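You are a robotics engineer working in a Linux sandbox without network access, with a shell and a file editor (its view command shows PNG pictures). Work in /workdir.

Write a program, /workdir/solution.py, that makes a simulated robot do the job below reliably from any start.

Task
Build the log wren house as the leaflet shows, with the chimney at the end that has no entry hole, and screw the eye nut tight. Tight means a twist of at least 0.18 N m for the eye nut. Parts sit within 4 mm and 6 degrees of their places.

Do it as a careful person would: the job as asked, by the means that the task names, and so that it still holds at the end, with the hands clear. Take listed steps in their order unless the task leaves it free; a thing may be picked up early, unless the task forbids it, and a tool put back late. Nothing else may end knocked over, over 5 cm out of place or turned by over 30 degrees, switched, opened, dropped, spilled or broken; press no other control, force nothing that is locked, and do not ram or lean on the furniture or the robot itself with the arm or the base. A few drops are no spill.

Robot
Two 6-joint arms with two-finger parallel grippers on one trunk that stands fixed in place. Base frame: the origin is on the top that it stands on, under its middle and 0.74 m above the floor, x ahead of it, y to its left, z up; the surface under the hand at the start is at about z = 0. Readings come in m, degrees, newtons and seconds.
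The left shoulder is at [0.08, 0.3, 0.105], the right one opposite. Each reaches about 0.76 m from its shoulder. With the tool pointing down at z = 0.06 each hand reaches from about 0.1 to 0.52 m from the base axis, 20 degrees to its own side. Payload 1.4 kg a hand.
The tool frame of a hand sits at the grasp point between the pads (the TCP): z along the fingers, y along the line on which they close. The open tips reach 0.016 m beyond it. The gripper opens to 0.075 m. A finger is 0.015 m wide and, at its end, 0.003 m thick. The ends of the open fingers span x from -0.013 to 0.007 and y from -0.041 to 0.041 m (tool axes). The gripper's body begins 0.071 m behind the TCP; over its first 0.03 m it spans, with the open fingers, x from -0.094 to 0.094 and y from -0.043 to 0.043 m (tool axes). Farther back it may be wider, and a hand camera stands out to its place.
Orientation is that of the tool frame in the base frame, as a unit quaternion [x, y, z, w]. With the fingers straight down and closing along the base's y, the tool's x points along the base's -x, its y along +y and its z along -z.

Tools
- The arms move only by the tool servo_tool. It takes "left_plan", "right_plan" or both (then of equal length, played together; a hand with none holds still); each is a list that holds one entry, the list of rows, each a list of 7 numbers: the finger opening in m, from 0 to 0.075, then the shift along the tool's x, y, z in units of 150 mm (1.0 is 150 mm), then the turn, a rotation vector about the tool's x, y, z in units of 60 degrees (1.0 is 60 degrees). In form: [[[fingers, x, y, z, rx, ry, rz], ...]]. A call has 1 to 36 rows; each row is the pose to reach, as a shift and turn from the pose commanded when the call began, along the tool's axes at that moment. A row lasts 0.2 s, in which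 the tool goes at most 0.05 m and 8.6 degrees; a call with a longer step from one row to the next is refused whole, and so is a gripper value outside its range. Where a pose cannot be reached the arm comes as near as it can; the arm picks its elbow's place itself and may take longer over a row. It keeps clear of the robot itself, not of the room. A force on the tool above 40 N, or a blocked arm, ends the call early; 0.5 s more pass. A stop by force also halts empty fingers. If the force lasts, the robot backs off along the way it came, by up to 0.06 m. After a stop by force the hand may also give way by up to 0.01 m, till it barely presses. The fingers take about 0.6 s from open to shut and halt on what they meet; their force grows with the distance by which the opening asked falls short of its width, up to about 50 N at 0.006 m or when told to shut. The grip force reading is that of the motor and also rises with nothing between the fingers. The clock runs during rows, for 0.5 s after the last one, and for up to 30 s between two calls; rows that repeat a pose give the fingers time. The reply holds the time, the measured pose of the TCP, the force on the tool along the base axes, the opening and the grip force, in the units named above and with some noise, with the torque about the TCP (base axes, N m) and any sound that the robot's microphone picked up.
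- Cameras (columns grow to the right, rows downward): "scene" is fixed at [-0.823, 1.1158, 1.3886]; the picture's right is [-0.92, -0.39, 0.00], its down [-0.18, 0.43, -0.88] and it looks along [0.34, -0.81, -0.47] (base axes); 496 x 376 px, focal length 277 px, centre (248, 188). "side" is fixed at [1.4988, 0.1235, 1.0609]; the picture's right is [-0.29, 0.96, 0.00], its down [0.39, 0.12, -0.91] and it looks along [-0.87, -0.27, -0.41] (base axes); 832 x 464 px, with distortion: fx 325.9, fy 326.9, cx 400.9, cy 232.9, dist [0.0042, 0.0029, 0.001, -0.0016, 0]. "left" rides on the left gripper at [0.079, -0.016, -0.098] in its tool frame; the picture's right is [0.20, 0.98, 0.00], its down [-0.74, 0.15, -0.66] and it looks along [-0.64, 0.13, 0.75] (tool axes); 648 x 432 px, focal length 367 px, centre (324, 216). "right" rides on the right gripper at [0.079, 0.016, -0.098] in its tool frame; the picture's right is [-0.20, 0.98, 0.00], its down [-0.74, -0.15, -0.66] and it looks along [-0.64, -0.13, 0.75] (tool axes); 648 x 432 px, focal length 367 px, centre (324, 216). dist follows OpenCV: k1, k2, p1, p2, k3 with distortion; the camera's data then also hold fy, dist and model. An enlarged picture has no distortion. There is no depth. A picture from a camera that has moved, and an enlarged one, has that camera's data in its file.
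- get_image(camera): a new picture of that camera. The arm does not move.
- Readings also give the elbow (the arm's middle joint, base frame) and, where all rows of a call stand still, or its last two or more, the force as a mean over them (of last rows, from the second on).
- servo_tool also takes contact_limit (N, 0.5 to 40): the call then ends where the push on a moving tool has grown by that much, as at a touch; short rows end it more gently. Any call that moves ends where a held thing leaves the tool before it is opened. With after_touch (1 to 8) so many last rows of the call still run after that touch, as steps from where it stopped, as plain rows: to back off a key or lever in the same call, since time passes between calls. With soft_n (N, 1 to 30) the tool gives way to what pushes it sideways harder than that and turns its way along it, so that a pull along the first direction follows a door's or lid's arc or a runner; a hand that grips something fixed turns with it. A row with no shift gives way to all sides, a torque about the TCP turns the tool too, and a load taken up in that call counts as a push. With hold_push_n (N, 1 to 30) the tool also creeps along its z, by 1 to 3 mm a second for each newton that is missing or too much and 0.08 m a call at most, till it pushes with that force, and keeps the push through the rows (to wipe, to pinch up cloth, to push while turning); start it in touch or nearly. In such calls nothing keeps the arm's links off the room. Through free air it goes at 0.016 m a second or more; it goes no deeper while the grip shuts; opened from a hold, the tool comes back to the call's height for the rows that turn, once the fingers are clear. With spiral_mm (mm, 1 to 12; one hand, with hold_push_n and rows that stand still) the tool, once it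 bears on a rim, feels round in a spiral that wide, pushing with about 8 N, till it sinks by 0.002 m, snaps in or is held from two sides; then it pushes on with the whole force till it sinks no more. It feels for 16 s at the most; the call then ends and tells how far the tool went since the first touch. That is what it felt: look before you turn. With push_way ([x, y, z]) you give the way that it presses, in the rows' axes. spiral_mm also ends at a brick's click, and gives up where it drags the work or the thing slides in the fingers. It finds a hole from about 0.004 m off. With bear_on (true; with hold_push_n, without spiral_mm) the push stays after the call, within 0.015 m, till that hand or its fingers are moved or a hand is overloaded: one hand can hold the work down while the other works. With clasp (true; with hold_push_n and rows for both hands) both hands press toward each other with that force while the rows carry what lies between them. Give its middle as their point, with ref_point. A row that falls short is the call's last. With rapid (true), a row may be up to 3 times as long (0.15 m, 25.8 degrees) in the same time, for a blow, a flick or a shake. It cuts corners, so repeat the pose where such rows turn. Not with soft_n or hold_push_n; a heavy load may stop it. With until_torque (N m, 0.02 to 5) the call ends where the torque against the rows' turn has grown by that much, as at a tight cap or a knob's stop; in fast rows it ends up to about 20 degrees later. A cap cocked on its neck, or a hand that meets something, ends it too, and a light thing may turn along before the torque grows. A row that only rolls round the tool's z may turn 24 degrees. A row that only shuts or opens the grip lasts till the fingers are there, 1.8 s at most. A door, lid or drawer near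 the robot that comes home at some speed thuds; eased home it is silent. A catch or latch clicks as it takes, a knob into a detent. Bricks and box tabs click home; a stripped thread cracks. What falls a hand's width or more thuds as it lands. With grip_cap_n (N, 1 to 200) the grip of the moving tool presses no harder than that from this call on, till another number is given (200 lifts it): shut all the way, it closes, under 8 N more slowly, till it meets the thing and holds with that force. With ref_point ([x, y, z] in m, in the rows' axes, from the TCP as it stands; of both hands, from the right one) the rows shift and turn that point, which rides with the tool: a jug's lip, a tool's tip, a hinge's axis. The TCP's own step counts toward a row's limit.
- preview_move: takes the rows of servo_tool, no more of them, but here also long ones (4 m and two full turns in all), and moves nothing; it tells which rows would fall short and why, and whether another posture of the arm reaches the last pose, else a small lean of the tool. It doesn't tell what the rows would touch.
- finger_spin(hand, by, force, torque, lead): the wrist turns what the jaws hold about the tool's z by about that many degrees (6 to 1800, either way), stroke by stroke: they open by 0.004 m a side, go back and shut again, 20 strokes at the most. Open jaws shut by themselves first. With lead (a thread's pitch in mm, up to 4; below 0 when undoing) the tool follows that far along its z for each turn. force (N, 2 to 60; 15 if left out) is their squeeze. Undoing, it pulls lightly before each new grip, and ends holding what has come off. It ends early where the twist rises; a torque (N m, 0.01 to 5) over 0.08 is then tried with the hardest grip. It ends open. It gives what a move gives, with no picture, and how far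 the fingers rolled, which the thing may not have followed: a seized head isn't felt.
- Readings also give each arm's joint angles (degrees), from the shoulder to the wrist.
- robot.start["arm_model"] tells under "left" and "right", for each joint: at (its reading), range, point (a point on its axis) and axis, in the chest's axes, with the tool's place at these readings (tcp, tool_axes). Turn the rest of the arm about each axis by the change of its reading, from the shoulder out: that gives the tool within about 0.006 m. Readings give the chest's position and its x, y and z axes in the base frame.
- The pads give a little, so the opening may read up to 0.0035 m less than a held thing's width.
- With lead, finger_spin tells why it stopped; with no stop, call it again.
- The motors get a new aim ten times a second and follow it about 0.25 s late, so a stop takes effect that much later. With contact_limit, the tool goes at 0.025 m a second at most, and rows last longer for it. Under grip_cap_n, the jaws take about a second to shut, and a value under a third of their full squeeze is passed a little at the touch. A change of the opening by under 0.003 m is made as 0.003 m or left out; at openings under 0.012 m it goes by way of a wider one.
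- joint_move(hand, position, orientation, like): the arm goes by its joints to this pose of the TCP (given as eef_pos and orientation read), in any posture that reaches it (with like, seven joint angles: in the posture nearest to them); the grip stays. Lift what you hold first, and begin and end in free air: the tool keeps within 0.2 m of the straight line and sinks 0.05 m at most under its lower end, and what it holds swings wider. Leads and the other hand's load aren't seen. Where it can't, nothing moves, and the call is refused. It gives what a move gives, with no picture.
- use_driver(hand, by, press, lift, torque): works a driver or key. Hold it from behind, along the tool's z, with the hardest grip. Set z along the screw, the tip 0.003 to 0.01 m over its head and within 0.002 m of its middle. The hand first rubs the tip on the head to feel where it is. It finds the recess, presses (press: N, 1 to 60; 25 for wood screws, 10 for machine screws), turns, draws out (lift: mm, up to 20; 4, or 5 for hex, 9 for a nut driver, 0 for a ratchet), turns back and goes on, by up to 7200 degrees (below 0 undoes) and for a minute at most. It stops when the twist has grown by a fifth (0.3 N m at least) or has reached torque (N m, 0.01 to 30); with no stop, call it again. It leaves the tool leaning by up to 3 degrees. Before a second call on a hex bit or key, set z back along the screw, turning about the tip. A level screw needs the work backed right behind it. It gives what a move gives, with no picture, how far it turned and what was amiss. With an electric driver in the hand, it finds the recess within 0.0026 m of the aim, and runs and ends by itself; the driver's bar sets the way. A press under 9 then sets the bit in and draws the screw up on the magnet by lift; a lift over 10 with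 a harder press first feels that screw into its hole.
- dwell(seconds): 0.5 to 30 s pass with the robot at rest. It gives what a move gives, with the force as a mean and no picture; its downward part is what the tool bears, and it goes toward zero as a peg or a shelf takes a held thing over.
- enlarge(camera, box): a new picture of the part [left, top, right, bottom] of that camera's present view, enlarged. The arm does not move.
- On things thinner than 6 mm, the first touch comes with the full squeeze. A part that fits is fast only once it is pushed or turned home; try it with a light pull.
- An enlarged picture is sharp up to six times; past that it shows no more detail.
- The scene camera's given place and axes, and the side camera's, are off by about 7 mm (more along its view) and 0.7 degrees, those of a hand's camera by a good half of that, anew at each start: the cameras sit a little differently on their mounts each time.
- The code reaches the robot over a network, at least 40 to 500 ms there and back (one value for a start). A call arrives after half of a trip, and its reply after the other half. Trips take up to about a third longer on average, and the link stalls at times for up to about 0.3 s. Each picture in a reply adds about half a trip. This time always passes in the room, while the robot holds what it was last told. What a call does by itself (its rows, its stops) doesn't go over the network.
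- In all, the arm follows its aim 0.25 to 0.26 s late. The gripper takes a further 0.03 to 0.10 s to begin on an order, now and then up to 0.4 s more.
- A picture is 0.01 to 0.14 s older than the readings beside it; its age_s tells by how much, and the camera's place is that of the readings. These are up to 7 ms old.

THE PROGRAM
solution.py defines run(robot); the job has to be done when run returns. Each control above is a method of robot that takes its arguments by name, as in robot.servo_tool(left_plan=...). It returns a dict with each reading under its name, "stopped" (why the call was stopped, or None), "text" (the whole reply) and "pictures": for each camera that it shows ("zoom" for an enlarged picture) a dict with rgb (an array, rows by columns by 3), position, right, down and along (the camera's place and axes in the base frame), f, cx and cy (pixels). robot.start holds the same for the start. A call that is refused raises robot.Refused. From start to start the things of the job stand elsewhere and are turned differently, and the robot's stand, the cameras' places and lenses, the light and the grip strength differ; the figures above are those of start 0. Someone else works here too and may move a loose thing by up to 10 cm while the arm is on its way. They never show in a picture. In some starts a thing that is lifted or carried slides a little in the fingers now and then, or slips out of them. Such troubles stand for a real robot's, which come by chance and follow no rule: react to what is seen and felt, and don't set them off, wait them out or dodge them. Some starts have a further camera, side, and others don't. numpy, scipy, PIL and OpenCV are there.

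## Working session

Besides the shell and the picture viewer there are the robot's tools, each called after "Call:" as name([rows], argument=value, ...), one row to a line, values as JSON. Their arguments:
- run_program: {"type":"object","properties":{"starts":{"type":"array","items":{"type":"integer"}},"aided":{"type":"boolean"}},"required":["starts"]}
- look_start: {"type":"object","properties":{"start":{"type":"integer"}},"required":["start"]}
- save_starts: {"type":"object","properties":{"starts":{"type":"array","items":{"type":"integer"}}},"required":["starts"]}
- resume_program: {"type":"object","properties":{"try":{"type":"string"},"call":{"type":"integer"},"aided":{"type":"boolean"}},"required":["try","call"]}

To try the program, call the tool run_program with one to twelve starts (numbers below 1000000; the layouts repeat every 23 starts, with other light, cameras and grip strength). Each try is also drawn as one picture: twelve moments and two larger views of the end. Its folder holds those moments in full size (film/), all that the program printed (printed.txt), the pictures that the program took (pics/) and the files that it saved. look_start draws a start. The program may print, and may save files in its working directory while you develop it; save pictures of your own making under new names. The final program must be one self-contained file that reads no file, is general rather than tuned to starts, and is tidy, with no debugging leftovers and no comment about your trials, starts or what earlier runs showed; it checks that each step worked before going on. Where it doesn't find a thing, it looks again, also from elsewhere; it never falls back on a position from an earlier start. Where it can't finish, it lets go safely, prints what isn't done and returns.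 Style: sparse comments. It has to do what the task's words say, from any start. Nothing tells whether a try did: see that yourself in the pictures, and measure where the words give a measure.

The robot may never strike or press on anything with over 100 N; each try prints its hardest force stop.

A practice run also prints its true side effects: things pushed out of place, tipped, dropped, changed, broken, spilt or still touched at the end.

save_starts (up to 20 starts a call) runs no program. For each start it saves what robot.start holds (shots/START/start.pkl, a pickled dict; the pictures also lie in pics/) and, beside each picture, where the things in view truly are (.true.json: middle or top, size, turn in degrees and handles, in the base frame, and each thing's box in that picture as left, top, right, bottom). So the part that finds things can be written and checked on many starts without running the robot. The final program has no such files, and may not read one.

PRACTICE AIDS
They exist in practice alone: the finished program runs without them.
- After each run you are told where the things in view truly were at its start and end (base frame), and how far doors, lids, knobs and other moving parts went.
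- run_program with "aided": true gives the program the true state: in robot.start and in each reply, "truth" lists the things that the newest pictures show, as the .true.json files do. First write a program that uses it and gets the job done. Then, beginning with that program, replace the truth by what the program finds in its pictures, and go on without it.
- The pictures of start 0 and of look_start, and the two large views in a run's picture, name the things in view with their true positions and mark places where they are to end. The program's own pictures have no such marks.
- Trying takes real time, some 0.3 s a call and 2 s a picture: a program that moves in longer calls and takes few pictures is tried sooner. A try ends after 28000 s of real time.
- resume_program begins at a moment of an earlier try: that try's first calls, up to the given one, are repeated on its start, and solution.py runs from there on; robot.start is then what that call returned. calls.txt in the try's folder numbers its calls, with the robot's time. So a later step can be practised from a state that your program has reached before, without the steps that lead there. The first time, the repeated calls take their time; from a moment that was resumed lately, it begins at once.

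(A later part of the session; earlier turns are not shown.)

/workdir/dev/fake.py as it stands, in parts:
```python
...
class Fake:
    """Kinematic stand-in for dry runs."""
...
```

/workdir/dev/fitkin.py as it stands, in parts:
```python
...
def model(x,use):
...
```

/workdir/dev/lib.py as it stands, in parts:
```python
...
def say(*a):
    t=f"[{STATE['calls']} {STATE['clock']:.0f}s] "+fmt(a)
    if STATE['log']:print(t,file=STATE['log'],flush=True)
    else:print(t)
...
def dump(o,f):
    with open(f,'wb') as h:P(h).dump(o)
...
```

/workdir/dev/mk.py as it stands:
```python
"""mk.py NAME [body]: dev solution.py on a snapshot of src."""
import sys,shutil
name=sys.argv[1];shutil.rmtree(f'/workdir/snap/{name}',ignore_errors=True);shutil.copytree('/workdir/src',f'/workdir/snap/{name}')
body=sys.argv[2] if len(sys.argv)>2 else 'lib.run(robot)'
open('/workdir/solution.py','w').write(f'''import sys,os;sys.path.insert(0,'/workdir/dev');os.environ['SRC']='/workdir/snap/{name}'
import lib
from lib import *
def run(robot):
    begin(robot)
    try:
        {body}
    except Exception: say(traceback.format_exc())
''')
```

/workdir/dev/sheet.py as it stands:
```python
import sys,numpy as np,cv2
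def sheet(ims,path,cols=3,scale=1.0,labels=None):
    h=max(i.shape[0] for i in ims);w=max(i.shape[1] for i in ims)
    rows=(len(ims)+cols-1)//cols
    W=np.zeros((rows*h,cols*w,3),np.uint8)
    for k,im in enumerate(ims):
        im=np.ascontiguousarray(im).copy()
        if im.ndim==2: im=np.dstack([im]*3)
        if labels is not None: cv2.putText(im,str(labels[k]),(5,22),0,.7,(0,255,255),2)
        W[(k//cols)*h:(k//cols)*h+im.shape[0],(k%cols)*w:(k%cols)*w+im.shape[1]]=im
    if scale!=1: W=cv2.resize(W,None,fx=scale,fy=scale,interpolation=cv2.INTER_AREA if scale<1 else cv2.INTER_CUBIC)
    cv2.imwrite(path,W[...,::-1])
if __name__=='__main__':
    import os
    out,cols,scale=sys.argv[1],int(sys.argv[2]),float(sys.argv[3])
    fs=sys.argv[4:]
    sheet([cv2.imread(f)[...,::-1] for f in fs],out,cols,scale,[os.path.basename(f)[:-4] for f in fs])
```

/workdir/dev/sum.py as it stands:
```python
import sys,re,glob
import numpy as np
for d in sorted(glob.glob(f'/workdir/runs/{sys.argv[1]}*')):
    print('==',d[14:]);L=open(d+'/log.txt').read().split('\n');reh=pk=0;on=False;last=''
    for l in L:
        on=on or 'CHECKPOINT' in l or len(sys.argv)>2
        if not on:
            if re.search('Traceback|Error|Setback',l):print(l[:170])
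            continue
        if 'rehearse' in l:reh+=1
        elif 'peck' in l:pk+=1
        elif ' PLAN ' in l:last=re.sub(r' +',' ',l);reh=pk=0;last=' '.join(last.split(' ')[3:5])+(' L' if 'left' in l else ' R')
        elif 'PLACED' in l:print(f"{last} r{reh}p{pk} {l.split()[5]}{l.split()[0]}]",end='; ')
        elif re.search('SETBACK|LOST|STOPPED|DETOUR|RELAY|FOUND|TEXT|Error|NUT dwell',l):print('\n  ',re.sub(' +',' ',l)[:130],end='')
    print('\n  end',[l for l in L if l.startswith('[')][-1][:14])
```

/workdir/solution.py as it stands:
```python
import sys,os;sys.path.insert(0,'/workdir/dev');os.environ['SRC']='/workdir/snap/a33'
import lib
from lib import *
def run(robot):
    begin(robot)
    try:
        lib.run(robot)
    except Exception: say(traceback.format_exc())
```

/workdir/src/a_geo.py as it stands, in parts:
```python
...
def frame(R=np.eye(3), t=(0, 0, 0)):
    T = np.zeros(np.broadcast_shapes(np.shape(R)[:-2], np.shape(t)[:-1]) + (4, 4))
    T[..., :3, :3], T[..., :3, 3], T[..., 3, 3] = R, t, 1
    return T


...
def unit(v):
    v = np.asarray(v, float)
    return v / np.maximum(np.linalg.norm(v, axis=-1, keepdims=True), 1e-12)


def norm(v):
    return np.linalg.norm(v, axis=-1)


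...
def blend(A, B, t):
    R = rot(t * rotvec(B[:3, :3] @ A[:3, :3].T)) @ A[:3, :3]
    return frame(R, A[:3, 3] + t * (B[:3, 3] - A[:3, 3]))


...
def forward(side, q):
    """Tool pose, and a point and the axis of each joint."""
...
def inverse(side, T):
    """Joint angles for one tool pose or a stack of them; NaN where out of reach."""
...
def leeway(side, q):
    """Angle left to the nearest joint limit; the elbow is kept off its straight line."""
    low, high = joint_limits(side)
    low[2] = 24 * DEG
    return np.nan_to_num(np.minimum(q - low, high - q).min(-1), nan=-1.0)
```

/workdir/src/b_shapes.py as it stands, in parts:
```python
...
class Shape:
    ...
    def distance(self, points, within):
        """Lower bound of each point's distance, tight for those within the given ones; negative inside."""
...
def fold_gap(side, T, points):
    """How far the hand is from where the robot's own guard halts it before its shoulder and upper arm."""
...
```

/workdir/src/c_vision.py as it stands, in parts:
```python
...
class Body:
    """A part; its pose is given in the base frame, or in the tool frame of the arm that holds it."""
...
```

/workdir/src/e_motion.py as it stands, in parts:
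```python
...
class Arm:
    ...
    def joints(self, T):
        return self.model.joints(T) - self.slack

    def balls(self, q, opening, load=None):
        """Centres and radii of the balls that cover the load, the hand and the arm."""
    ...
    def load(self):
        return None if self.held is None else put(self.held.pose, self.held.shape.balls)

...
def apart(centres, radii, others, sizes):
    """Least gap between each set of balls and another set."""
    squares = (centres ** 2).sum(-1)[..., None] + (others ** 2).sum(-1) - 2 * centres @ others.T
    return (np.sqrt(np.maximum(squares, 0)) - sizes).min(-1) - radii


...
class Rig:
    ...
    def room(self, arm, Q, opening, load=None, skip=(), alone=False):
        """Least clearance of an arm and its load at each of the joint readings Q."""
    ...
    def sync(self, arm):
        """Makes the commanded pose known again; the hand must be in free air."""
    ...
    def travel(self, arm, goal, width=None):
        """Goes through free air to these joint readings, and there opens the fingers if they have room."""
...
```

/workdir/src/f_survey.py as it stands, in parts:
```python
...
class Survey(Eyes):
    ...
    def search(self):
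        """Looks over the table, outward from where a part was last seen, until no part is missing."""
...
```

```bash
cd /workdir; python dev/sum.py 033 | cut -c1-420
```

```text
== 033_start24
0 log R r1p1 0.75[76]; 1 log L r1p1 0.73[103]; 2 log R r1p1 0.73[129]; 3 log L r1p1 0.79[155]; 4 log R r1p1 0.71[181]; 5 log L r4p2 0.69[216]; 
   [216 378s] DETOUR 6 nut [0.19 0.01 0.01] left [0. 9.69 7.15] lean 69.00 roll 0.00 [ 184.18 -202.47 12.5 ] [-77.44 32.88 87.93 21.66 log L r1p1 0.72[260]; 7 log R r1p1 0.70[286]; 8 log L r1p1 0.69[312]; 9 log R r1p1 0.75[338]; 10 log R r1p1 0.72[362]; 
   [369 628s] TEXT right hand out of reach, approached as far as the arm can: row 4 (row 4: the arm would meet the other arm; short b
   [369 628s] SETBACK the arm fell short
   [370 629s] TEXT left hand out of reach, approached as far as the arm can: row 3 (row 3: the arm would meet the other arm; short by
   [370 629s] SETBACK the arm fell short
   [371 630s] TEXT left hand out of reach, approached as far as the arm can: row 1 (row 1: the arm would meet the other arm; short by
   [371 630s] SETBACK the arm fell short
   [372 631s] TEXT left hand out of reach, approached as far as the arm can: row 1 (row 1: the arm would meet the other arm; short by
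   [372 631s] SETBACK the arm fell short
   [373 632s] TEXT left hand out of reach, approached as far as the arm can: row 1 (row 1: the arm would meet the other arm; short by
   [373 632s] SETBACK the arm fell short
   [374 632s] TEXT left hand out of reach, approached as far as the arm can: row 1 (row 1: the arm would meet the other arm; short by
   [374 632s] SETBACK the arm fell short
   [375 633s] TEXT left hand out of reach, approached as far as the arm can: row 1 (row 1: the arm would meet the other arm; short by
   [375 633s] SETBACK the arm fell short
   [376 634s] TEXT left hand out of reach, approached as far as the arm can: row 1 (row 1: the arm would meet the other arm; short by
   [376 634s] SETBACK the arm fell short
   [377 635s] TEXT left hand out of reach, approached as far as the arm can: row 1 (row 1: the arm would meet the other arm; short by
   [377 635s] SETBACK the arm fell short
   [378 636s] TEXT left hand out of reach, approached as far as the arm can: row 1 (row 1: the arm would meet the other arm; short by
   [378 636s] SETBACK the arm fell short
   [379 636s] TEXT left hand out of reach, approached as far as the arm can: row 1 (row 1: the arm would meet the other arm; short by
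   [379 636s] SETBACK the arm fell short
   [380 637s] TEXT left hand out of reach, approached as far as the arm can: row 1 (row 1: the arm would meet the other arm; short by
  end [380 637s]   T
== 033_start26
0 log L r1p1 0.75[84]; 1 log L r2p1 0.72[111]; 2 log R r4p2 0.78[146]; 3 log L r1p1 0.83[172]; 4 log L r1p1 0.75[198]; 5 log L r1p1 0.75[224]; 
   [230 444s] LOST log [ 161.03 -117.31 10.74]
   [230 444s] SETBACK a part is not where it was
   [237 458s] FOUND log 0.78 [ 215.53 -191.96 10.67] [ -0.05 -0.15 -11.7 ]6 log L r1p1 0.71[261]; 7 log R r2p1 0.77[288]; 8 log R r1p1 0.77[314]; 9 log R r1p1 0.76[338]; 10 log R r1p1 0.79[360]; 11 log R r2p1 0.69[386]; 12 plain R r2p1 0.84[409]; 13 entry L r1p1 0.85[437]; 
   [446 838s] STOPPED servo_tool stopped in row 6 (left hand): the held thing left the tool; the commanded pose is now the measured o
   [446 838s] SETBACK a part slipped out
   [446 838s] LOST roof [271.68 431.49 42.98]
   [455 852s] FOUND roof 0.76 [276.56 434.46 -0.13] [ -0.08 0.31 175.94]14 roof L r2p1 0.73[480]; 15 roof R r1p1 0.70[505]; 16 ridge R r1p1 0.80[532]; 
   [532 981s] SETBACK no grasp takes the chimney to its place
   [532 981s] SETBACK no grasp takes the chimney to its place
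   [532 981s] SETBACK no grasp takes the chimney to its place
   [532 981s] SETBACK no grasp takes the chimney to its place
   [532 981s] SETBACK no grasp takes the chimney to its place
   [532 981s] SETBACK no grasp takes the chimney to its place
   [532 981s] SETBACK no grasp takes the chimney to its place
   [532 981s] SETBACK no grasp takes the chimney to its place
   [532 981s] SETBACK no grasp takes the chimney to its place
   [532 981s] SETBACK no grasp takes the chimney to its place
   [532 981s] SETBACK no grasp takes the chimney to its place
  end [532 981s] SET
== 033_start28
0 log R r1p1 0.75[75]; 1 log R r1p1 0.77[99]; 2 log R r4p2 0.75[129]; 3 log R r1p1 0.68[153]; 4 log R r1p1 0.74[175]; 5 log R r1p1 0.75[197]; 
   [197 414s] SETBACK no grasp takes the nut to its place6 log R r1p1 0.76[223]; 7 log L r1p1 0.75[249]; 
   [249 513s] SETBACK no grasp takes the nut to its place8 log R r1p1 0.71[276]; 9 log R r1p1 0.73[302]; 
   [302 618s] SETBACK no grasp takes the nut to its place10 log L r2p1 0.73[330]; 11 log L r2p1 0.73[358]; 12 plain R r3p1 0.84[388]; 13 entry L r2p1 0.81[415]; 14 roof L r3p1 0.76[442]; 15 roof R r2p1 0.68[468]; 16 ridge R r2p1 0.82[496]; 
   [503 1032s] TEXT right hand out of reach, approached as far as the arm can: row 2 (row 2: the arm would meet the robot's body; sho17 chimney R r2p1 0.72[520]; 
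   [520 1062s] SETBACK no grasp takes the nut to its place
   [521 1066s] SETBACK no grasp takes the nut to its place
   [521 1066s] SETBACK no grasp takes the nut to its place
   [521 1066s] SETBACK no grasp takes the nut to its place
   [521 1066s] SETBACK no grasp takes the nut to its place
   [521 1066s] SETBACK no grasp takes the nut to its place
   [521 1066s] SETBACK no grasp takes the nut to its place
   [521 1066s] SETBACK no grasp takes the nut to its place
   [521 1066s] SETBACK no grasp takes the nut to its place
   [521 1066s] SETBACK no grasp takes the nut to its place
   [521 1066s] SETBACK no grasp takes the nut to its place
  end [521 1066s] SE
== 033_start29
0 log L r1p1 0.74[75]; 1 log R r1p1 0.62[101]; 2 log L r1p1 0.75[127]; 3 log R r1p1 0.68[153]; 4 log L r2p1 0.75[180]; 5 log R r1p1 0.60[207]; 
   [207 363s] DETOUR 6 nut [ 0.18 -0.08 0.01] right [0. 9.94 3.05] lean 104.00 roll 0.00 [ 202.27 -233.68 12.5 ] [ 22.72 -11.92 139.06 log L r1p1 0.72[250]; 7 log R r1p1 0.73[276]; 8 log L r1p1 0.62[302]; 
   [309 524s] TEXT left hand out of reach, approached as far as the arm can: row 4 (row 4: the arm would meet the robot's body; short
   [309 524s] SETBACK the arm fell short
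   [318 536s] TEXT left hand out of reach, approached as far as the arm can: row 5 (row 5: the arm would meet the robot's body; short
   [319 536s] TEXT left hand out of reach, approached as far as the arm can: row 1 (row 1: the arm would meet the robot's body; short
   [319 536s] SETBACK the arm fell short
   [328 548s] TEXT left hand out of reach, approached as far as the arm can: row 5 (row 5: the arm would meet the robot's body; short
   [328 548s] SETBACK the arm fell short
   [337 560s] TEXT left hand out of reach, approached as far as the arm can: row 5 (row 5: the arm would meet the robot's body; short
   [338 560s] TEXT left hand out of reach, approached as far as the arm can: row 2 (row 2: the arm would meet the robot's body; short
   [338 560s] SETBACK the arm fell short
   [347 572s] TEXT left hand out of reach, approached as far as the arm can: row 4 (row 4: the arm would meet the robot's body; short
   [347 572s] SETBACK the arm fell short
   [356 582s] TEXT left hand out of reach, approached as far as the arm can: row 1 (row 1: the arm would meet the other arm; short by
   [356 582s] SETBACK the arm fell short
   [367 597s] TEXT left hand out of reach, approached as far as the arm can: row 4 (row 4: the arm would meet the robot's body; short9 log L r2p1 0.65[385]; 10 log L r1p1 0.72[408]; 11 log R r1p1 0.71[434]; 12 plain L r2p1 0.75[461]; 13 entry L r3p1 0.74[487]; 14 roof R r3p1 0.67[516]; 15 roof L r1p1 0.74[541]; 16 ridge R r1p1 0.84[568]; 17 chimney R r1p1 0.63[593]; 18 nut R r1p1 0.73[615]; 
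   [727 1252s] NUT dwell [ 0.31 -0.25 0.43]
   [729 1254s] NUT dwell [-0.01 0.15 0.4 ]
   [731 1257s] NUT dwell [0.03 0.24 0.49]
  end [734 1260s] CH
== 033_start31
0 log R r1p1 0.73[77]; 1 log L r2p1 0.72[104]; 2 log R r1p1 0.77[130]; 3 log L r1p1 0.75[156]; 4 log R r3p3 0.64[196]; 5 log L r1p1 0.71[222]; 6 log L r3p1 0.75[248]; 7 log R r1p1 0.72[274]; 8 log L r3p2 0.66[308]; 9 log L r1p1 0.67[334]; 10 log L r1p1 0.72[357]; 11 log R r1p1 0.75[383]; 12 plain L r1p1 0.86[409]; 13 entry L r1p1 0.81[431]; 14 roof L r1p1 0.71[456]; 15 roof R r2p1 0.74[482]; 16 ridge R r2p1 0.84[510]
   [510 886s] DETOUR 17 chimney [0.21 0.05 0. ] left [ 2.66 0. 28.55] lean 14.00 roll 0.00 [308.29 226.57 0. ] [-13.47 22.77 103.72 617 chimney L r2p1 0.68[556]; 18 nut L r2p1 0.78[581]; 
   [711 1342s] NUT dwell [-0.11 0.15 0.36]
   [713 1344s] NUT dwell [-0.07 0.15 0.41]
   [715 1347s] NUT dwell [0.05 0.25 0.5 ]
  end [718 1350s] CH
== 033_start32
0 log R r2p1 0.74[76]; 1 log R r1p1 0.72[100]; 2 log L r1p1 0.78[126]; 3 log R r3p3 0.78[166]; 4 log L r1p1 0.69[192]; 5 log R r1p1 0.70[218]; 6 log L r1p1 0.77[244]; 7 log R r1p1 0.72[270]; 8 log L r3p1 0.73[298]; 9 log R r1p1 0.76[324]; 10 log L r4p2 0.76[357]; 11 log L r4p2 0.80[392]; 12 plain R r2p1 0.85[419]; 13 entry L r1p1 0.85[445]; 14 roof L r3p1 0.79[472]; 15 roof R r3p1 0.68[499]; 
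   [499 964s] DETOUR 16 ridge [ 0.59 -0.33 -0. ] right [-61.85 0. 18.83] lean 7.00 roll 0.00 [ 277.76 -296.43 0. ] [-33.43 -13.44 142
   [517 1002s] DETOUR 16 ridge [ 0.28 -0.3 0. ] right [ 4.17 0. 17.71] lean 28.00 roll 0.00 [ 268.46 -228.93 0. ] [ 6.65 28.31 106.07
   [550 1067s] STOPPED servo_tool stopped in row 5 (right hand): the held thing left the tool; the commanded pose is now the measured
   [550 1067s] SETBACK a part slipped out
   [550 1067s] LOST ridge [ 320.37 -144.57 141.49]
   [560 1087s] FOUND ridge 0.82 [ 289.96 -199.53 0.28] [ -0.16 0.05 -13.19]16 ridge L r2p1 0.88[593]; 17 chimney R r3p1 0.70[622]; 
   [622 1207s] DETOUR 18 nut [0.14 0.03 0.01] right [0. 9.69 1.85] lean 111.00 roll 0.00 [ 225.04 -328.57 12.5 ] [ -3.72 -16.29 141.418 nut R r4p2 0.79[672]; 
   [786 1620s] NUT dwell [-0.07 0.22 0.45]
  end [789 1624s] CH
```

View /workdir/runs/033_start29/film.png

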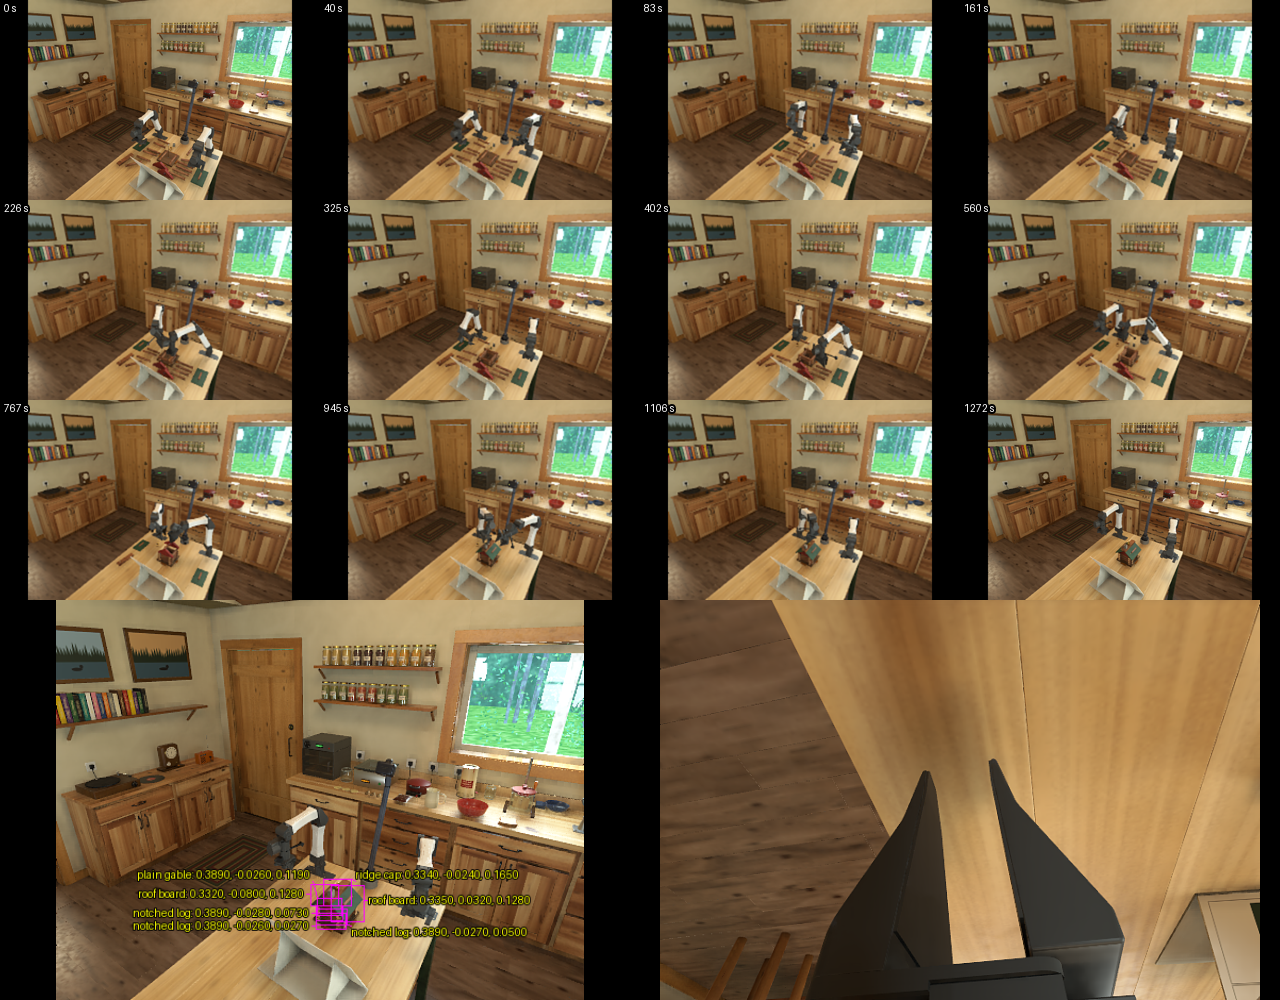

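```bash
cd /workdir; awk '/^\[362 /,/^\[371 /' runs/033_start24/log.txt | cut -c1-250 | tail -14; sed -n 360,372p runs/033_start24/calls.txt; awk '/^\[302 /,/^\[320 /' runs/033_start29/log.txt | cut -c1-250 | tail -16;  grep -A3 -B3 "^\[356 " runs/033_start29/log.txt | cut -c1-250; grep -B6 "^\[503 " runs/033_start28/log.txt | cut -c1-250; grep -E "PLAN 17|DETOUR" runs/033_start2[68]/log.txt | cut -c1-200
```

```text
[362 610s]  fit log 0.72 d=[0.73 0.48 0.18] [ 0.04 -0.12 -0.2 ] | marks 0.71 [-0.05 -0.06 -0.02 -0.   -0.06 -0.02] [ 0.07 -0.   -0.02  0.01  0.01 -0.06]
[362 610s] PLACED log 0 0.72 [332.03 -31.25  85.67]
[362 610s]   misfit [0.72 0.47 0.3  0.72 0.65 0.07] [ 0.04 -0.12 -0.1 ]
[362 610s] CHECKPOINT cpu 78.98
[362 610s] cost 3.44
[362 610s] PLAN 11 log [0.15 0.24 0.01] right [-14.63   0.     6.56] lean 30.00 roll 0.00 [333.19  79.3   85.48] [ 60.67  31.67  71.64  60.07 -24.83  62.1 ]
[367 625s]  fit roof 0.88 d=[-0.44 -0.02 -0.  ] [0.23 0.05 0.27] entry 0.71 d=[ 0.89 -0.63  0.02] [ 0.03 -0.02 -0.61] |0.80
[369 628s]   TEXT right hand out of reach, approached as far as the arm can: row 4 (row 4: the arm would meet the other arm; short by 0.009 m and 0.0 degrees)
[369 628s] SETBACK the arm fell short
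[370 629s]   TEXT left hand out of reach, approached as far as the arm can: row 3 (row 3: the arm would meet the other arm; short by 0.009 m and 0.0 degrees)
[370 629s] SETBACK the arm fell short
[371 630s]   TEXT left hand out of reach, approached as far as the arm can: row 1 (row 1: the arm would meet the other arm; short by 0.004 m and 0.0 degrees)
360 610.5 s servo_tool
361 610.6 s get_image
362 610.8 s enlarge
363 612.4 s joint_move
364 617.5 s servo_tool
365 619.6 s joint_move
366 625.3 s servo_tool
367 625.4 s get_image
368 626.4 s servo_tool
369 627.8 s servo_tool
370 629.1 s servo_tool
371 629.9 s servo_tool
372 630.7 s servo_tool
[718 1239s]  fit nut 0.66 d=[0. 0. 0.] [0. 0. 0.] |
[718 1239s] NUT seen [337.34 -22.12 168.19] 66.60 gap -1.23 9
[719 1241s] NUT idle right 10 [-0.01  0.05  0.05]
[722 1246s] NUT turn -10.00 -8.70 [ 0.02 -0.06  0.28] 5.30
[723 1247s] NUT turn -20.00 -18.43 [-0.23  0.08  0.33] 5.30
[724 1248s] NUT turn -30.00 -27.98 [-0.1   0.2   0.37] 5.30
[725 1250s] NUT turn -40.00 -38.38 [ 0.07 -0.1   0.4 ] 5.30
[726 1251s] NUT turn -50.00 -47.77 [-0.06  0.03  0.45] 5.30
[727 1252s] NUT dwell [ 0.31 -0.25  0.43]
[728 1253s] NUT turn -60.00 -57.91 [0.   0.3  0.47] 5.30
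[729 1254s] NUT dwell [-0.01  0.15  0.4 ]
[730 1256s] NUT turn -70.00 -67.56 [0.05 0.31 0.57] 5.30
[731 1257s] NUT dwell [0.03 0.24 0.49]
[734 1260s]  fit nut 0.58 d=[0. 0. 0.] [0. 0. 0.] |
[734 1260s] NUT seen [336.75 -25.62 168.22] -7.05 gap -1.19 9
[734 1260s] CHECKPOINT cpu 119.66
[349 575s] cost 5.38
[349 575s] PLAN 9 log [ 0.13 -0.2   0.01] left [-1.45  0.    6.92] lean 20.00 roll 0.00 [388.35 -24.71  73.98] [-43.67  35.76  65.85  61.79 -16.33  49.76]
[354 581s]  fit roof 0.79 d=[ 0.06 -0.67 -0.02] [ 0.05 -0.15  0.37] log 0.69 d=[ 0.54 -0.09  0.11] [-0.   -0.08  0.13] |0.71
[356 582s]   TEXT left hand out of reach, approached as far as the arm can: row 1 (row 1: the arm would meet the other arm; short by 0.005 m and 1.0 degrees)
[356 582s] SETBACK the arm fell short
[358 586s] cost 3.53
[358 586s] PLAN 9 log [ 0.13 -0.2   0.01] left [-14.63   0.     6.56] lean 30.00 roll 0.00 [388.35 -24.71  73.98] [-39.47  26.86  81.58  48.87 -24.66  51.56]
[364 592s]  fit roof 0.81 d=[ 0.73 -0.87  0.  ] [0.04 0.01 0.  ] log 0.69 d=[0.18 0.17 0.08] [-0.02 -0.01 -0.16] |0.73
[496 1015s] PLACED ridge 0 0.82 [336.98 -76.01 150.79]
[496 1015s]   misfit [ 1.01 -1.81  0.38  1.02 -0.23  0.5 ] [-1.31  0.07 -0.82]
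[496 1015s] CHECKPOINT cpu 96.32
[496 1015s] cost 1.83
[496 1015s] PLAN 17 chimney [ 0.2   0.03 -0.  ] right [-0.   -3.94 27.87] lean 42.00 roll 0.00 [395.   -75.26 169.82] [ 41.59   6.84  86.33  53.45 -25.74  30.85]
[500 1026s]  fit chimney 0.75 d=[ 0.18  0.68 -0.03] [-0.15  0.01  1.28] nut 0.72 d=[-0.52  0.35  1.46] [-0.25 -0.03 -0.58] |
[503 1032s]   TEXT right hand out of reach, approached as far as the arm can: row 2 (row 2: the arm would meet the robot's body; short by 0.003 m and 0.0 degrees)
runs/033_start28/log.txt:[496 1015s] PLAN 17 chimney [ 0.2   0.03 -0.  ] right [-0.   -3.94 27.87] lean 42.00 roll 0.00 [395.   -75.26 169.82] [ 41.59   6.84  86.33  53.45 -25.74  30.85]
```

View /workdir/runs/033_start24/film.png

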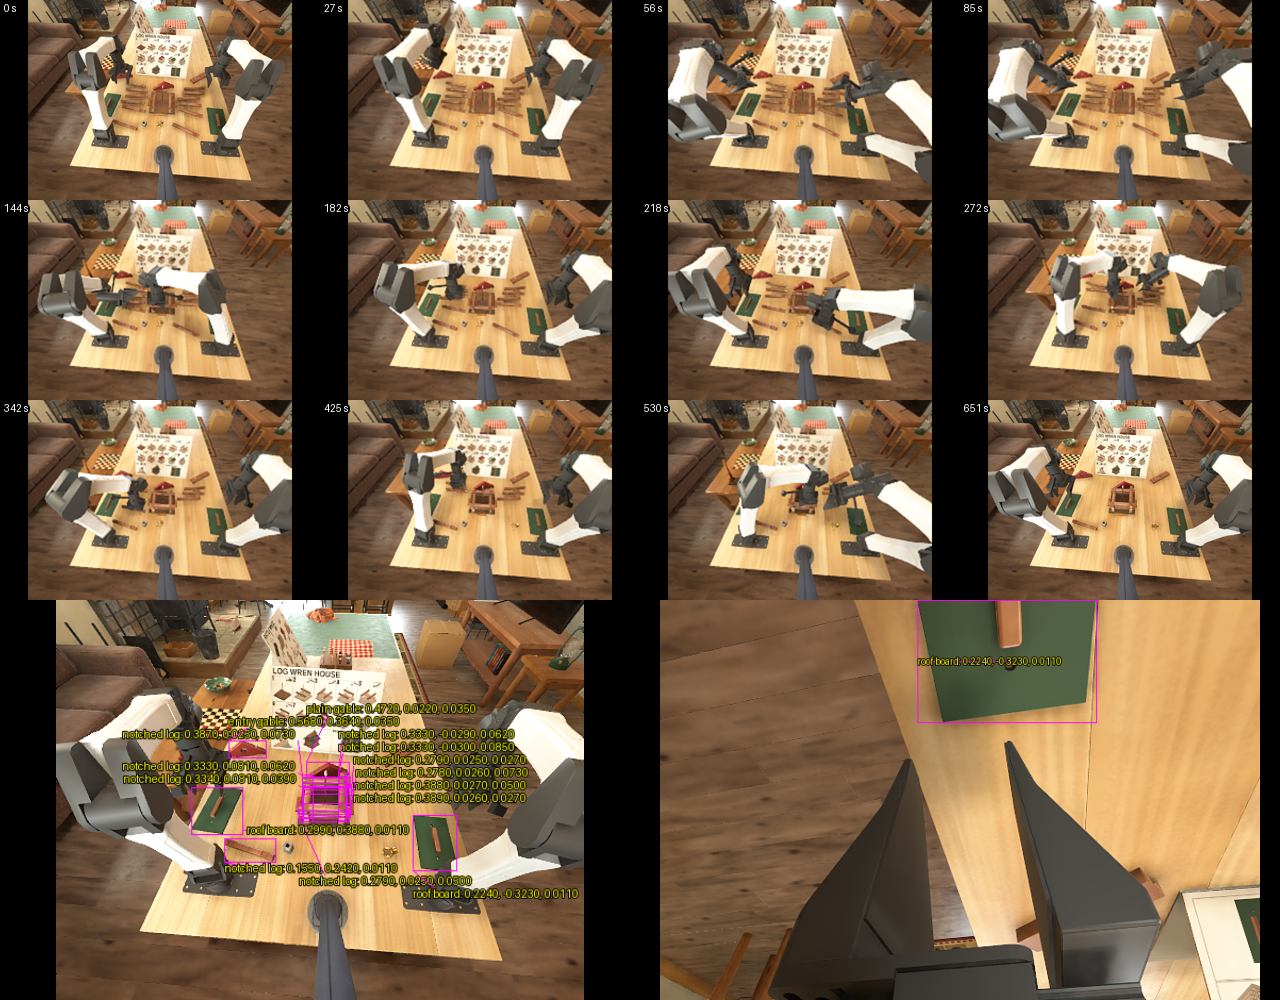

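```bash
cd /workdir; cat > dev/guard.py <<'E'
from lib import *
def parts(job,arm,Q,opening):
    """clearances to mast, other column, other arm"""
    c,r=arm.balls(Q,opening);o=job.arms[-arm.side];oc,orr=o.balls(o.q,o.opening)
    mast=(SHAPES['stand'].distance(c,r+.2)-r)[:,:-3].min(1)
    col=apart(c,r,np.array([(0.06,0.3*o.side,z) for z in (.04,.1)]),.055).min(1)
    oth=apart(c,r,oc,orr).min(1)
    return mast,col,oth
def experiment(job,plan):
    job.fixtures.append(Body('unseen',np.eye(4)));R=np.random.default_rng(1);out=[]
    arm,other=job.arms[1],job.arms[-1]
    for which,count,where in plan:
        job.travel(arm,arm.model.joints(frame(DOWN,(.27,.36,.14))))
        if where is None:goal=other.model.joints(frame(DOWN,(.27,-.36,.14)))
        else:
            while True:
                T=frame(Rotation.random(random_state=R).as_matrix(),R.uniform((.2,-.1,.2),(.42,.05,.3)));goal=other.model.joints(T)
                if T[2,2]<.2 and leeway(-1,goal)>8*DEG and job.room(other,goal[None],OPEN)[0]>.02:break
        job.travel(other,goal,OPEN if R.random()<.5 else .022)
        if where is None:job.travel(arm,arm.model.joints(frame(DOWN,(.25,.1,.22))))
        job.sync(arm);done=0
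        while done<count:
            n=400
            lo,hi=[((0,-.2,.01),(.3,.25,.25)),((.05,-.33,.01),(.28,-.1,.2)),((.1,-.25,.05),(.5,.2,.35))][which]
            T=frame(Rotation.random(n,random_state=R).as_matrix(),R.uniform(lo,hi,(n,3)));T=T[T[:,2,2]<(-.5 if which<2 else .4)]
            T0=frame(t=unit(R.normal(size=(len(T),3)))*.085)@T
            Q,Q0=inverse(1,T),inverse(1,T0);ok=(leeway(1,Q)>3*DEG)&(leeway(1,Q0)>3*DEG);Q,Q0,T,T0=Q[ok],Q0[ok],T[ok],T0[ok]
            if not len(Q):continue
            w=OPEN if R.random()<.5 else .036
            a,b=np.array(parts(job,arm,Q,w)),np.array(parts(job,arm,Q0,w))
            ok=(a[which]<-.005)&(b.min(0)>.035)&(fold_gap(1,*forward(1,Q)[:2])>.01)&(fold_gap(1,*forward(1,Q0)[:2])>.01)
            for i in np.flatnonzero(ok)[:3]:
                P=np.array([blend(T0[i],T[i],t) for t in np.linspace(0,1,35)])
                S=inv(forward(1,arm.aim)[0])@P
                rows=np.c_[np.full(len(S),w),S[:,:3,3]/.15,Rotation.from_matrix(S[:,:3,:3]).as_rotvec()/(60*DEG)]
                try:r=job.robot.preview_move(left_plan=[rows.tolist()])
                except job.robot.Refused as e:say('refused',e);done+=1;continue
                out.append((which,P,w,other.q.copy(),float(other.opening),r['text']));done+=1
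                if done<3:say(r['text'][:900])
        pickle.dump(out,open('guard.pkl','wb'));say('done',which,len(out))
E
python dev/mk.py a34 "import guard;guard.experiment(Job(robot),[(0,200,None),(1,150,None)]+[(2,30,1)]*14)"
```

```text
(no output)
```

Call:
run_program(starts=[0])

```text
start 0: the program ran to its end; ended at 10 s after 7 calls; force stops 0; side effects: none; picture: runs/034_start0/film.png
truly, at the start (base frame, m): notched log middle [0.189, 0.142, 0.011], turned -93.0 degrees; notched log middle [0.239, 0.179, 0.011], turned -84.0 degrees; notched log middle [0.314, 0.175, 0.011], turned -80.0 degrees; notched log middle [0.379, 0.177, 0.011], turned -89.0 degrees; notched log middle [0.04, -0.159, 0.011], turned 167.0 degrees; notched log middle [0.425, 0.161, 0.011], turned -89.0 degrees; notched log middle [0.561, 0.18, 0.011], turned -112.0 degrees; notched log middle [0.287, -0.218, 0.011], turned -91.0 degrees; notched log middle [0.481, -0.257, 0.011], turned -84.0 degrees; notched log middle [0.33, -0.219, 0.011], turned -91.0 degrees; notched log middle [0.381, -0.23, 0.011], turned -87.0 degrees; notched log middle [0.43, -0.223, 0.011], turned -90.0 degrees; entry gable middle [0.476, 0.365, 0.035], turned 8.0 degrees; plain gable middle [0.523, -0.056, 0.035], turned 87.0 degrees; roof board middle [0.282, 0.341, 0.011], turned -90.0 degrees; roof board middle [0.274, -0.387, 0.011], turned -85.0 degrees
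truly, at the end (base frame, m): notched log middle [0.189, 0.142, 0.011], turned -93.0 degrees; notched log middle [0.239, 0.179, 0.011], turned -84.0 degrees; notched log middle [0.314, 0.175, 0.011], turned -80.0 degrees; notched log middle [0.379, 0.177, 0.011], turned -89.0 degrees; notched log middle [0.04, -0.159, 0.011], turned 167.0 degrees; notched log middle [0.425, 0.161, 0.011], turned -89.0 degrees; notched log middle [0.561, 0.18, 0.011], turned -112.0 degrees; notched log middle [0.287, -0.218, 0.011], turned -91.0 degrees; notched log middle [0.481, -0.257, 0.011], turned -84.0 degrees; notched log middle [0.33, -0.219, 0.011], turned -91.0 degrees; notched log middle [0.381, -0.23, 0.011], turned -87.0 degrees; notched log middle [0.43, -0.223, 0.011], turned -90.0 degrees; entry gable middle [0.476, 0.365, 0.035], turned 8.0 degrees; plain gable middle [0.523, -0.056, 0.035], turned 87.0 degrees; roof board middle [0.282, 0.341, 0.011], turned -90.0 degrees; roof board middle [0.274, -0.387, 0.011], turned -85.0 degrees
```

```bash
cd /workdir; head -c 1500 runs/034_start0/log.txt; tail -8 runs/034_start0/log.txt; python - <<'E'
import pickle,re,collections
G=pickle.load(open('/workdir/runs/034_start0/guard.pkl','rb'))
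print(len(G),collections.Counter(g[0] for g in G))
for g in G[5:8]:print(g[5][:500]);print()
E
```

```text
[7 10s]   TEXT left hand out of reach, approached as far as the arm can: row 5 (row 5: joint 4 at its end (1 is at the shoulder); short by 0.02 m and 0.0 degrees)
[7 10s] Traceback (most recent call last):
  File "solution.py", line 7, in run
    import guard;guard.experiment(Job(robot),[(0,200,None),(1,150,None)]+[(2,30,1)]*14)
                 ~~~~~~~~~~~~~~~~^^^^^^^^^^^^^^^^^^^^^^^^^^^^^^^^^^^^^^^^^^^^^^^^^^^^^^
  File "/workdir/dev/guard.py", line 20, in experiment
    if where is None:job.travel(arm,arm.model.joints(frame(DOWN,(.25,.1,.22))))
                     ~~~~~~~~~~^^^^^^^^^^^^^^^^^^^^^^^^^^^^^^^^^^^^^^^^^^^^^^^^
  File "/workdir/snap/a34/e_motion.py", line 271, in travel
    self.play(arm, [q for a, b in zip(corners, corners[1:]) for q in paced(arm.side, between(a, b), 40 * MM)], hold=2)
    ~~~~~~~~~^^^^^^^^^^^^^^^^^^^^^^^^^^^^^^^^^^^^^^^^^^^^^^^^^^^^^^^^^^^^^^^^^^^^^^^^^^^^^^^^^^^^^^^^^^^^^^^^^^^^^^^^^
  File "/workdir/snap/a34/e_motion.py", line 173, in play
    raise Setback("a part slipped out" if slipped else reply["stopped"] or "the arm fell short")
lib.Setback: the arm fell short

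                     ~~~~~~~~~~^^^^^^^^^^^^^^^^^^^^^^^^^^^^^^^^^^^^^^^^^^^^^^^^
  File "/workdir/snap/a34/e_motion.py", line 271, in travel
    self.play(arm, [q for a, b in zip(corners, corners[1:]) for q in paced(arm.side, between(a, b), 40 * MM)], hold=2)
    ~~~~~~~~~^^^^^^^^^^^^^^^^^^^^^^^^^^^^^^^^^^^^^^^^^^^^^^^^^^^^^^^^^^^^^^^^^^^^^^^^^^^^^^^^^^^^^^^^^^^^^^^^^^^^^^^^^
  File "/workdir/snap/a34/e_motion.py", line 173, in play
    raise Setback("a part slipped out" if slipped else reply["stopped"] or "the arm fell short")
lib.Setback: the arm fell short
Traceback (most recent call last):
  File "<stdin>", line 2, in <module>
FileNotFoundError: [Errno 2] No such file or directory: '/workdir/runs/034_start0/guard.pkl'
```

```bash
cd /workdir; sed -i 's/(.25,.1,.22)/(.25,.12,.14)/' dev/guard.py
```

```text
(no output)
```

Call:
run_program(starts=[0])

```text
start 0: the program ran to its end; ended at 251 s after 870 calls; force stops 0; side effects: none; picture: runs/035_start0/film.png
truly, at the start (base frame, m): notched log middle [0.189, 0.142, 0.011], turned -93.0 degrees; notched log middle [0.239, 0.179, 0.011], turned -84.0 degrees; notched log middle [0.314, 0.175, 0.011], turned -80.0 degrees; notched log middle [0.379, 0.177, 0.011], turned -89.0 degrees; notched log middle [0.04, -0.159, 0.011], turned 167.0 degrees; notched log middle [0.425, 0.161, 0.011], turned -89.0 degrees; notched log middle [0.561, 0.18, 0.011], turned -112.0 degrees; notched log middle [0.287, -0.218, 0.011], turned -91.0 degrees; notched log middle [0.481, -0.257, 0.011], turned -84.0 degrees; notched log middle [0.33, -0.219, 0.011], turned -91.0 degrees; notched log middle [0.381, -0.23, 0.011], turned -87.0 degrees; notched log middle [0.43, -0.223, 0.011],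 turned -90.0 degrees; entry gable middle [0.476, 0.365, 0.035], turned 8.0 degrees; plain gable middle [0.523, -0.056, 0.035], turned 87.0 degrees; roof board middle [0.282, 0.341, 0.011], turned -90.0 degrees; roof board middle [0.274, -0.387, 0.011], turned -85.0 degrees
truly, at the end (base frame, m): notched log middle [0.189, 0.142, 0.011], turned -93.0 degrees; notched log middle [0.239, 0.179, 0.011], turned -84.0 degrees; notched log middle [0.314, 0.175, 0.011], turned -80.0 degrees; notched log middle [0.379, 0.177, 0.011], turned -89.0 degrees; notched log middle [0.04, -0.159, 0.011], turned 167.0 degrees; notched log middle [0.425, 0.161, 0.011], turned -89.0 degrees; notched log middle [0.561, 0.18, 0.011], turned -112.0 degrees; notched log middle [0.287, -0.218, 0.011], turned -91.0 degrees; notched log middle [0.481, -0.257, 0.011], turned -84.0 degrees; notched log middle [0.33, -0.219, 0.011], turned -91.0 degrees; notched log middle [0.381, -0.23, 0.011], turned -87.0 degrees; notched log middle [0.43, -0.223, 0.011], turned -90.0 degrees; entry gable middle [0.476, 0.365, 0.035], turned 8.0 degrees; plain gable middle [0.523, -0.056, 0.035], turned 87.0 degrees; roof board middle [0.282, 0.341, 0.011], turned -90.0 degrees; roof board middle [0.274, -0.387, 0.011], turned -85.0 degrees
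```

```bash
cd /workdir; head -c 1500 runs/035_start0/log.txt; tail -3 runs/035_start0/log.txt | cut -c1-200; python - <<'E'
import pickle,re,collections
G=pickle.load(open('/workdir/runs/035_start0/guard.pkl','rb'))
print(len(G),collections.Counter(g[0] for g in G))
E
```

```text
[8 11s] left hand would fall short: row 31, 32, 33, 34, 35 (row 31: the arm would meet the robot's body; short by 0.005 m and 0.0 degrees; no clear posture reaches the last pose from here)
[8 11s] left hand would fall short: row 28, 29, 30, 31, 32, 33, 34, 35 (row 28: the arm would meet the robot's body; short by 0.005 m and 0.0 degrees; no clear posture reaches the last pose from here)
[8 11s] done 0 200
[15 47s] left hand would fall short: row 21, 22, 23, 24, 25, 26, 27, 28, 29, 30, 31, 32, 33, 34, 35 (row 21: the arm would meet the robot's body; short by 0.003 m and 0.0 degrees; no clear posture reaches the last pose from here)
[15 47s] left hand would fall short: row 11, 12, 13, 14, 15, 16, 17, 18, 19, 20, 21, 22, 23, 24, 25, 26, 27, 28, 29, 30, 31, 32, 33, 34, 35 (row 11: the arm would meet the other arm; short by 0.006 m and 0.0 degrees; no clear posture reaches the last pose from here)
[15 47s] done 1 350
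[21 94s] every row is in reach
[21 94s] every row is in reach
[21 94s] done 2 380
[27 107s] every row is in reach
[27 107s] every row is in reach
[27 107s] done 2 410
[32 118s] every row is in reach
[32 118s] left hand would fall short: row 20, 21, 22, 23, 24, 25, 26, 27, 28, 29, 30, 31, 32, 33, 34, 35 (row 20: the arm would meet the other arm; short by 0.003 m and 0.0 degrees; no clear posture reaches the last pose from here; it does with the tool turned by [-4.0, -14.0, -3.0] degrees about the base axes)
[32 118s] done 2 440
[37 129s] every row is in reach
[37 129s][93 247s] left hand would fall short: row 27, 28, 29, 30, 31, 32, 33, 34, 35 (row 27: the arm would meet the other arm; short by 0.003 m and 0.0 degrees; no clear posture reaches the last pose from he
[93 247s] left hand would fall short: row 25, 26, 27, 28, 29, 30, 31, 32, 33, 34, 35 (row 25: the arm would meet the other arm; short by 0.004 m and 0.0 degrees; no clear posture reaches the last pose
[93 247s] done 2 777
777 Counter({2: 427, 0: 200, 1: 150})
```

```bash
cd /workdir; cat > dev/guardfit.py <<'E'
from lib import *
from fake import Fake
import re,guard
G=pickle.load(open('/workdir/runs/035_start0/guard.pkl','rb'));job=Job(Fake());arm,o=job.arms[1],job.arms[-1]
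D=[]
for which,P,w,qo,wo,text in G:
    m=re.search(r'\(row (\d+): ([^;]*);(?: short by ([\d.]+) m)?',text)
    if not m:D.append((which,'free',P[-1],w,qo,wo,P));continue
    k=int(m[1])-1
    if k<3:continue
    T=blend(P[0],P[-1],k/34-float(m[3])/.085)
    D.append((which,m[2],T,w,qo,wo,P))
pickle.dump(D,open('/tmp/guardD.pkl','wb'))
import collections
print(collections.Counter((d[0],d[1]) for d in D))
names=['finger']*(2*len(FINGER_BALLS))+['palm']*len(PALM_BALLS)+['wr']*4+['back','cam']+['stalk']*7+['motor','motor2','wrist','elbow']+['fore']*4+['upper']*3
for which,why in((0,"the arm would meet the robot's body"),(1,'the arm would meet the other arm'),(2,'the arm would meet the other arm'),(0,'free'),(1,'free'),(2,'free')):
    by=collections.defaultdict(list)
    for d in D:
        if d[0]!=which or d[1]!=why:continue
        o.q,o.opening=d[4],d[5];q=inverse(1,d[2])[None];c,r=arm.balls(q,d[3]);c=c[0]
        if which==0:g=SHAPES['stand'].distance(c,r+.2)-r;g[-3:]=1;key=names[g.argmin()]
        elif which==1:g=apart(c,r,np.array([(0.06,-0.3,z) for z in (.04,.1)]),.055);key=names[g.argmin()]
        else:
            oc,orr=o.balls(o.q,o.opening);M=norm(c[:,None]-oc)-r[:,None]-orr;i,j=np.unravel_index(M.argmin(),M.shape);g=M;key='-'.join(sorted((names[i],names[j])))
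        by[key].append(g.min()*1e3)
    print(which,why)
    for k,v in sorted(by.items()):
        if len(v)>3 or (why!='free' and max(v)>10):print('   ',k,len(v),np.percentile(v,[0,25,50,75,100]).round())
E
python dev/guardfit.py
```

```text
Counter({(2, 'free'): 197, (2, 'the arm would meet the other arm'): 170, (0, 'free'): 118, (1, 'the arm would meet the other arm'): 116, (0, "the arm would meet the robot's body"): 56, (1, "the arm would meet the robot's body"): 15, (1, 'free'): 4})
0 the arm would meet the robot's body
    cam 13 [-23. -13.  -3.  -2.   9.]
    finger 25 [-22.  -1.   6.  13.  19.]
    motor 5 [-36. -15. -12.  -9.   2.]
    motor2 4 [-23. -21. -12.   2.  15.]
    palm 7 [-18. -14. -12.  -7.   1.]
1 the arm would meet the other arm
    cam 24 [-19.  -2.   3.   7.  10.]
    finger 71 [-5.  9. 15. 19. 33.]
    motor 7 [-1.  5.  8.  9. 18.]
    palm 14 [ 3. 13. 23. 27. 37.]
2 the arm would meet the other arm
    cam-motor 10 [-16. -11.  -8.  -5.  -1.]
    cam-motor2 8 [-15. -12. -11.  -8.  -7.]
    cam-wrist 6 [-8. -7. -7. -6.  1.]
    finger-fore 10 [-3.  2.  4.  7. 16.]
    finger-motor 35 [-13.  -7.  -1.   1.   4.]
    finger-motor2 36 [-16. -11.  -7.  -2.  13.]
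    finger-palm 4 [-17. -15. -11.  -4.   1.]
    finger-wr 10 [-11.  -7.  -4.  -1.   9.]
    finger-wrist 24 [-6.  1.  6.  9. 11.]
    fore-palm 1 [23. 23. 23. 23. 23.]
    motor-palm 8 [-11.  -8.  -5.  -2.  -1.]
    motor2-palm 8 [-12. -10.  -1.   4.  21.]
0 free
    cam 36 [-43. -16. -11.  -9.  -5.]
    finger 13 [-32. -21. -17.  -8.  -6.]
    fore 14 [-23. -15. -13.  -8.  -5.]
    motor 16 [-56. -33. -23. -11.  -5.]
    motor2 15 [-25. -19. -15.  -9.  -6.]
    palm 6 [-26. -20. -14. -11.  -9.]
    wr 5 [-40. -30. -10.  -9.  -7.]
    wrist 13 [-33. -16. -10.  -9.  -6.]
1 free
    cam 4 [-12. -10.  -8.  -7.  -7.]
2 free
    back-finger 4 [-26. -16. -10.  -6.  -5.]
    cam-cam 6 [-17. -12. -10.  -8.  -6.]
    cam-finger 41 [-24. -13. -11.  -7.  -5.]
    cam-motor2 10 [-19. -16. -10.  -6.  -5.]
    cam-palm 15 [-24. -22. -17.  -9.  -6.]
    finger-finger 36 [-16. -11.  -9.  -8.  -5.]
    finger-fore 5 [-16. -12. -10.  -9.  -5.]
    finger-motor 4 [-11. -10.  -8.  -6.  -5.]
    finger-motor2 13 [-14. -10.  -8.  -6.  -5.]
    finger-palm 30 [-20. -16. -13.  -8.  -5.]
    finger-stalk 6 [-12. -10.  -8.  -8.  -7.]
    finger-wr 7 [-15. -13. -11.  -7.  -6.]
    palm-palm 4 [-20. -20. -19. -18. -18.]
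```

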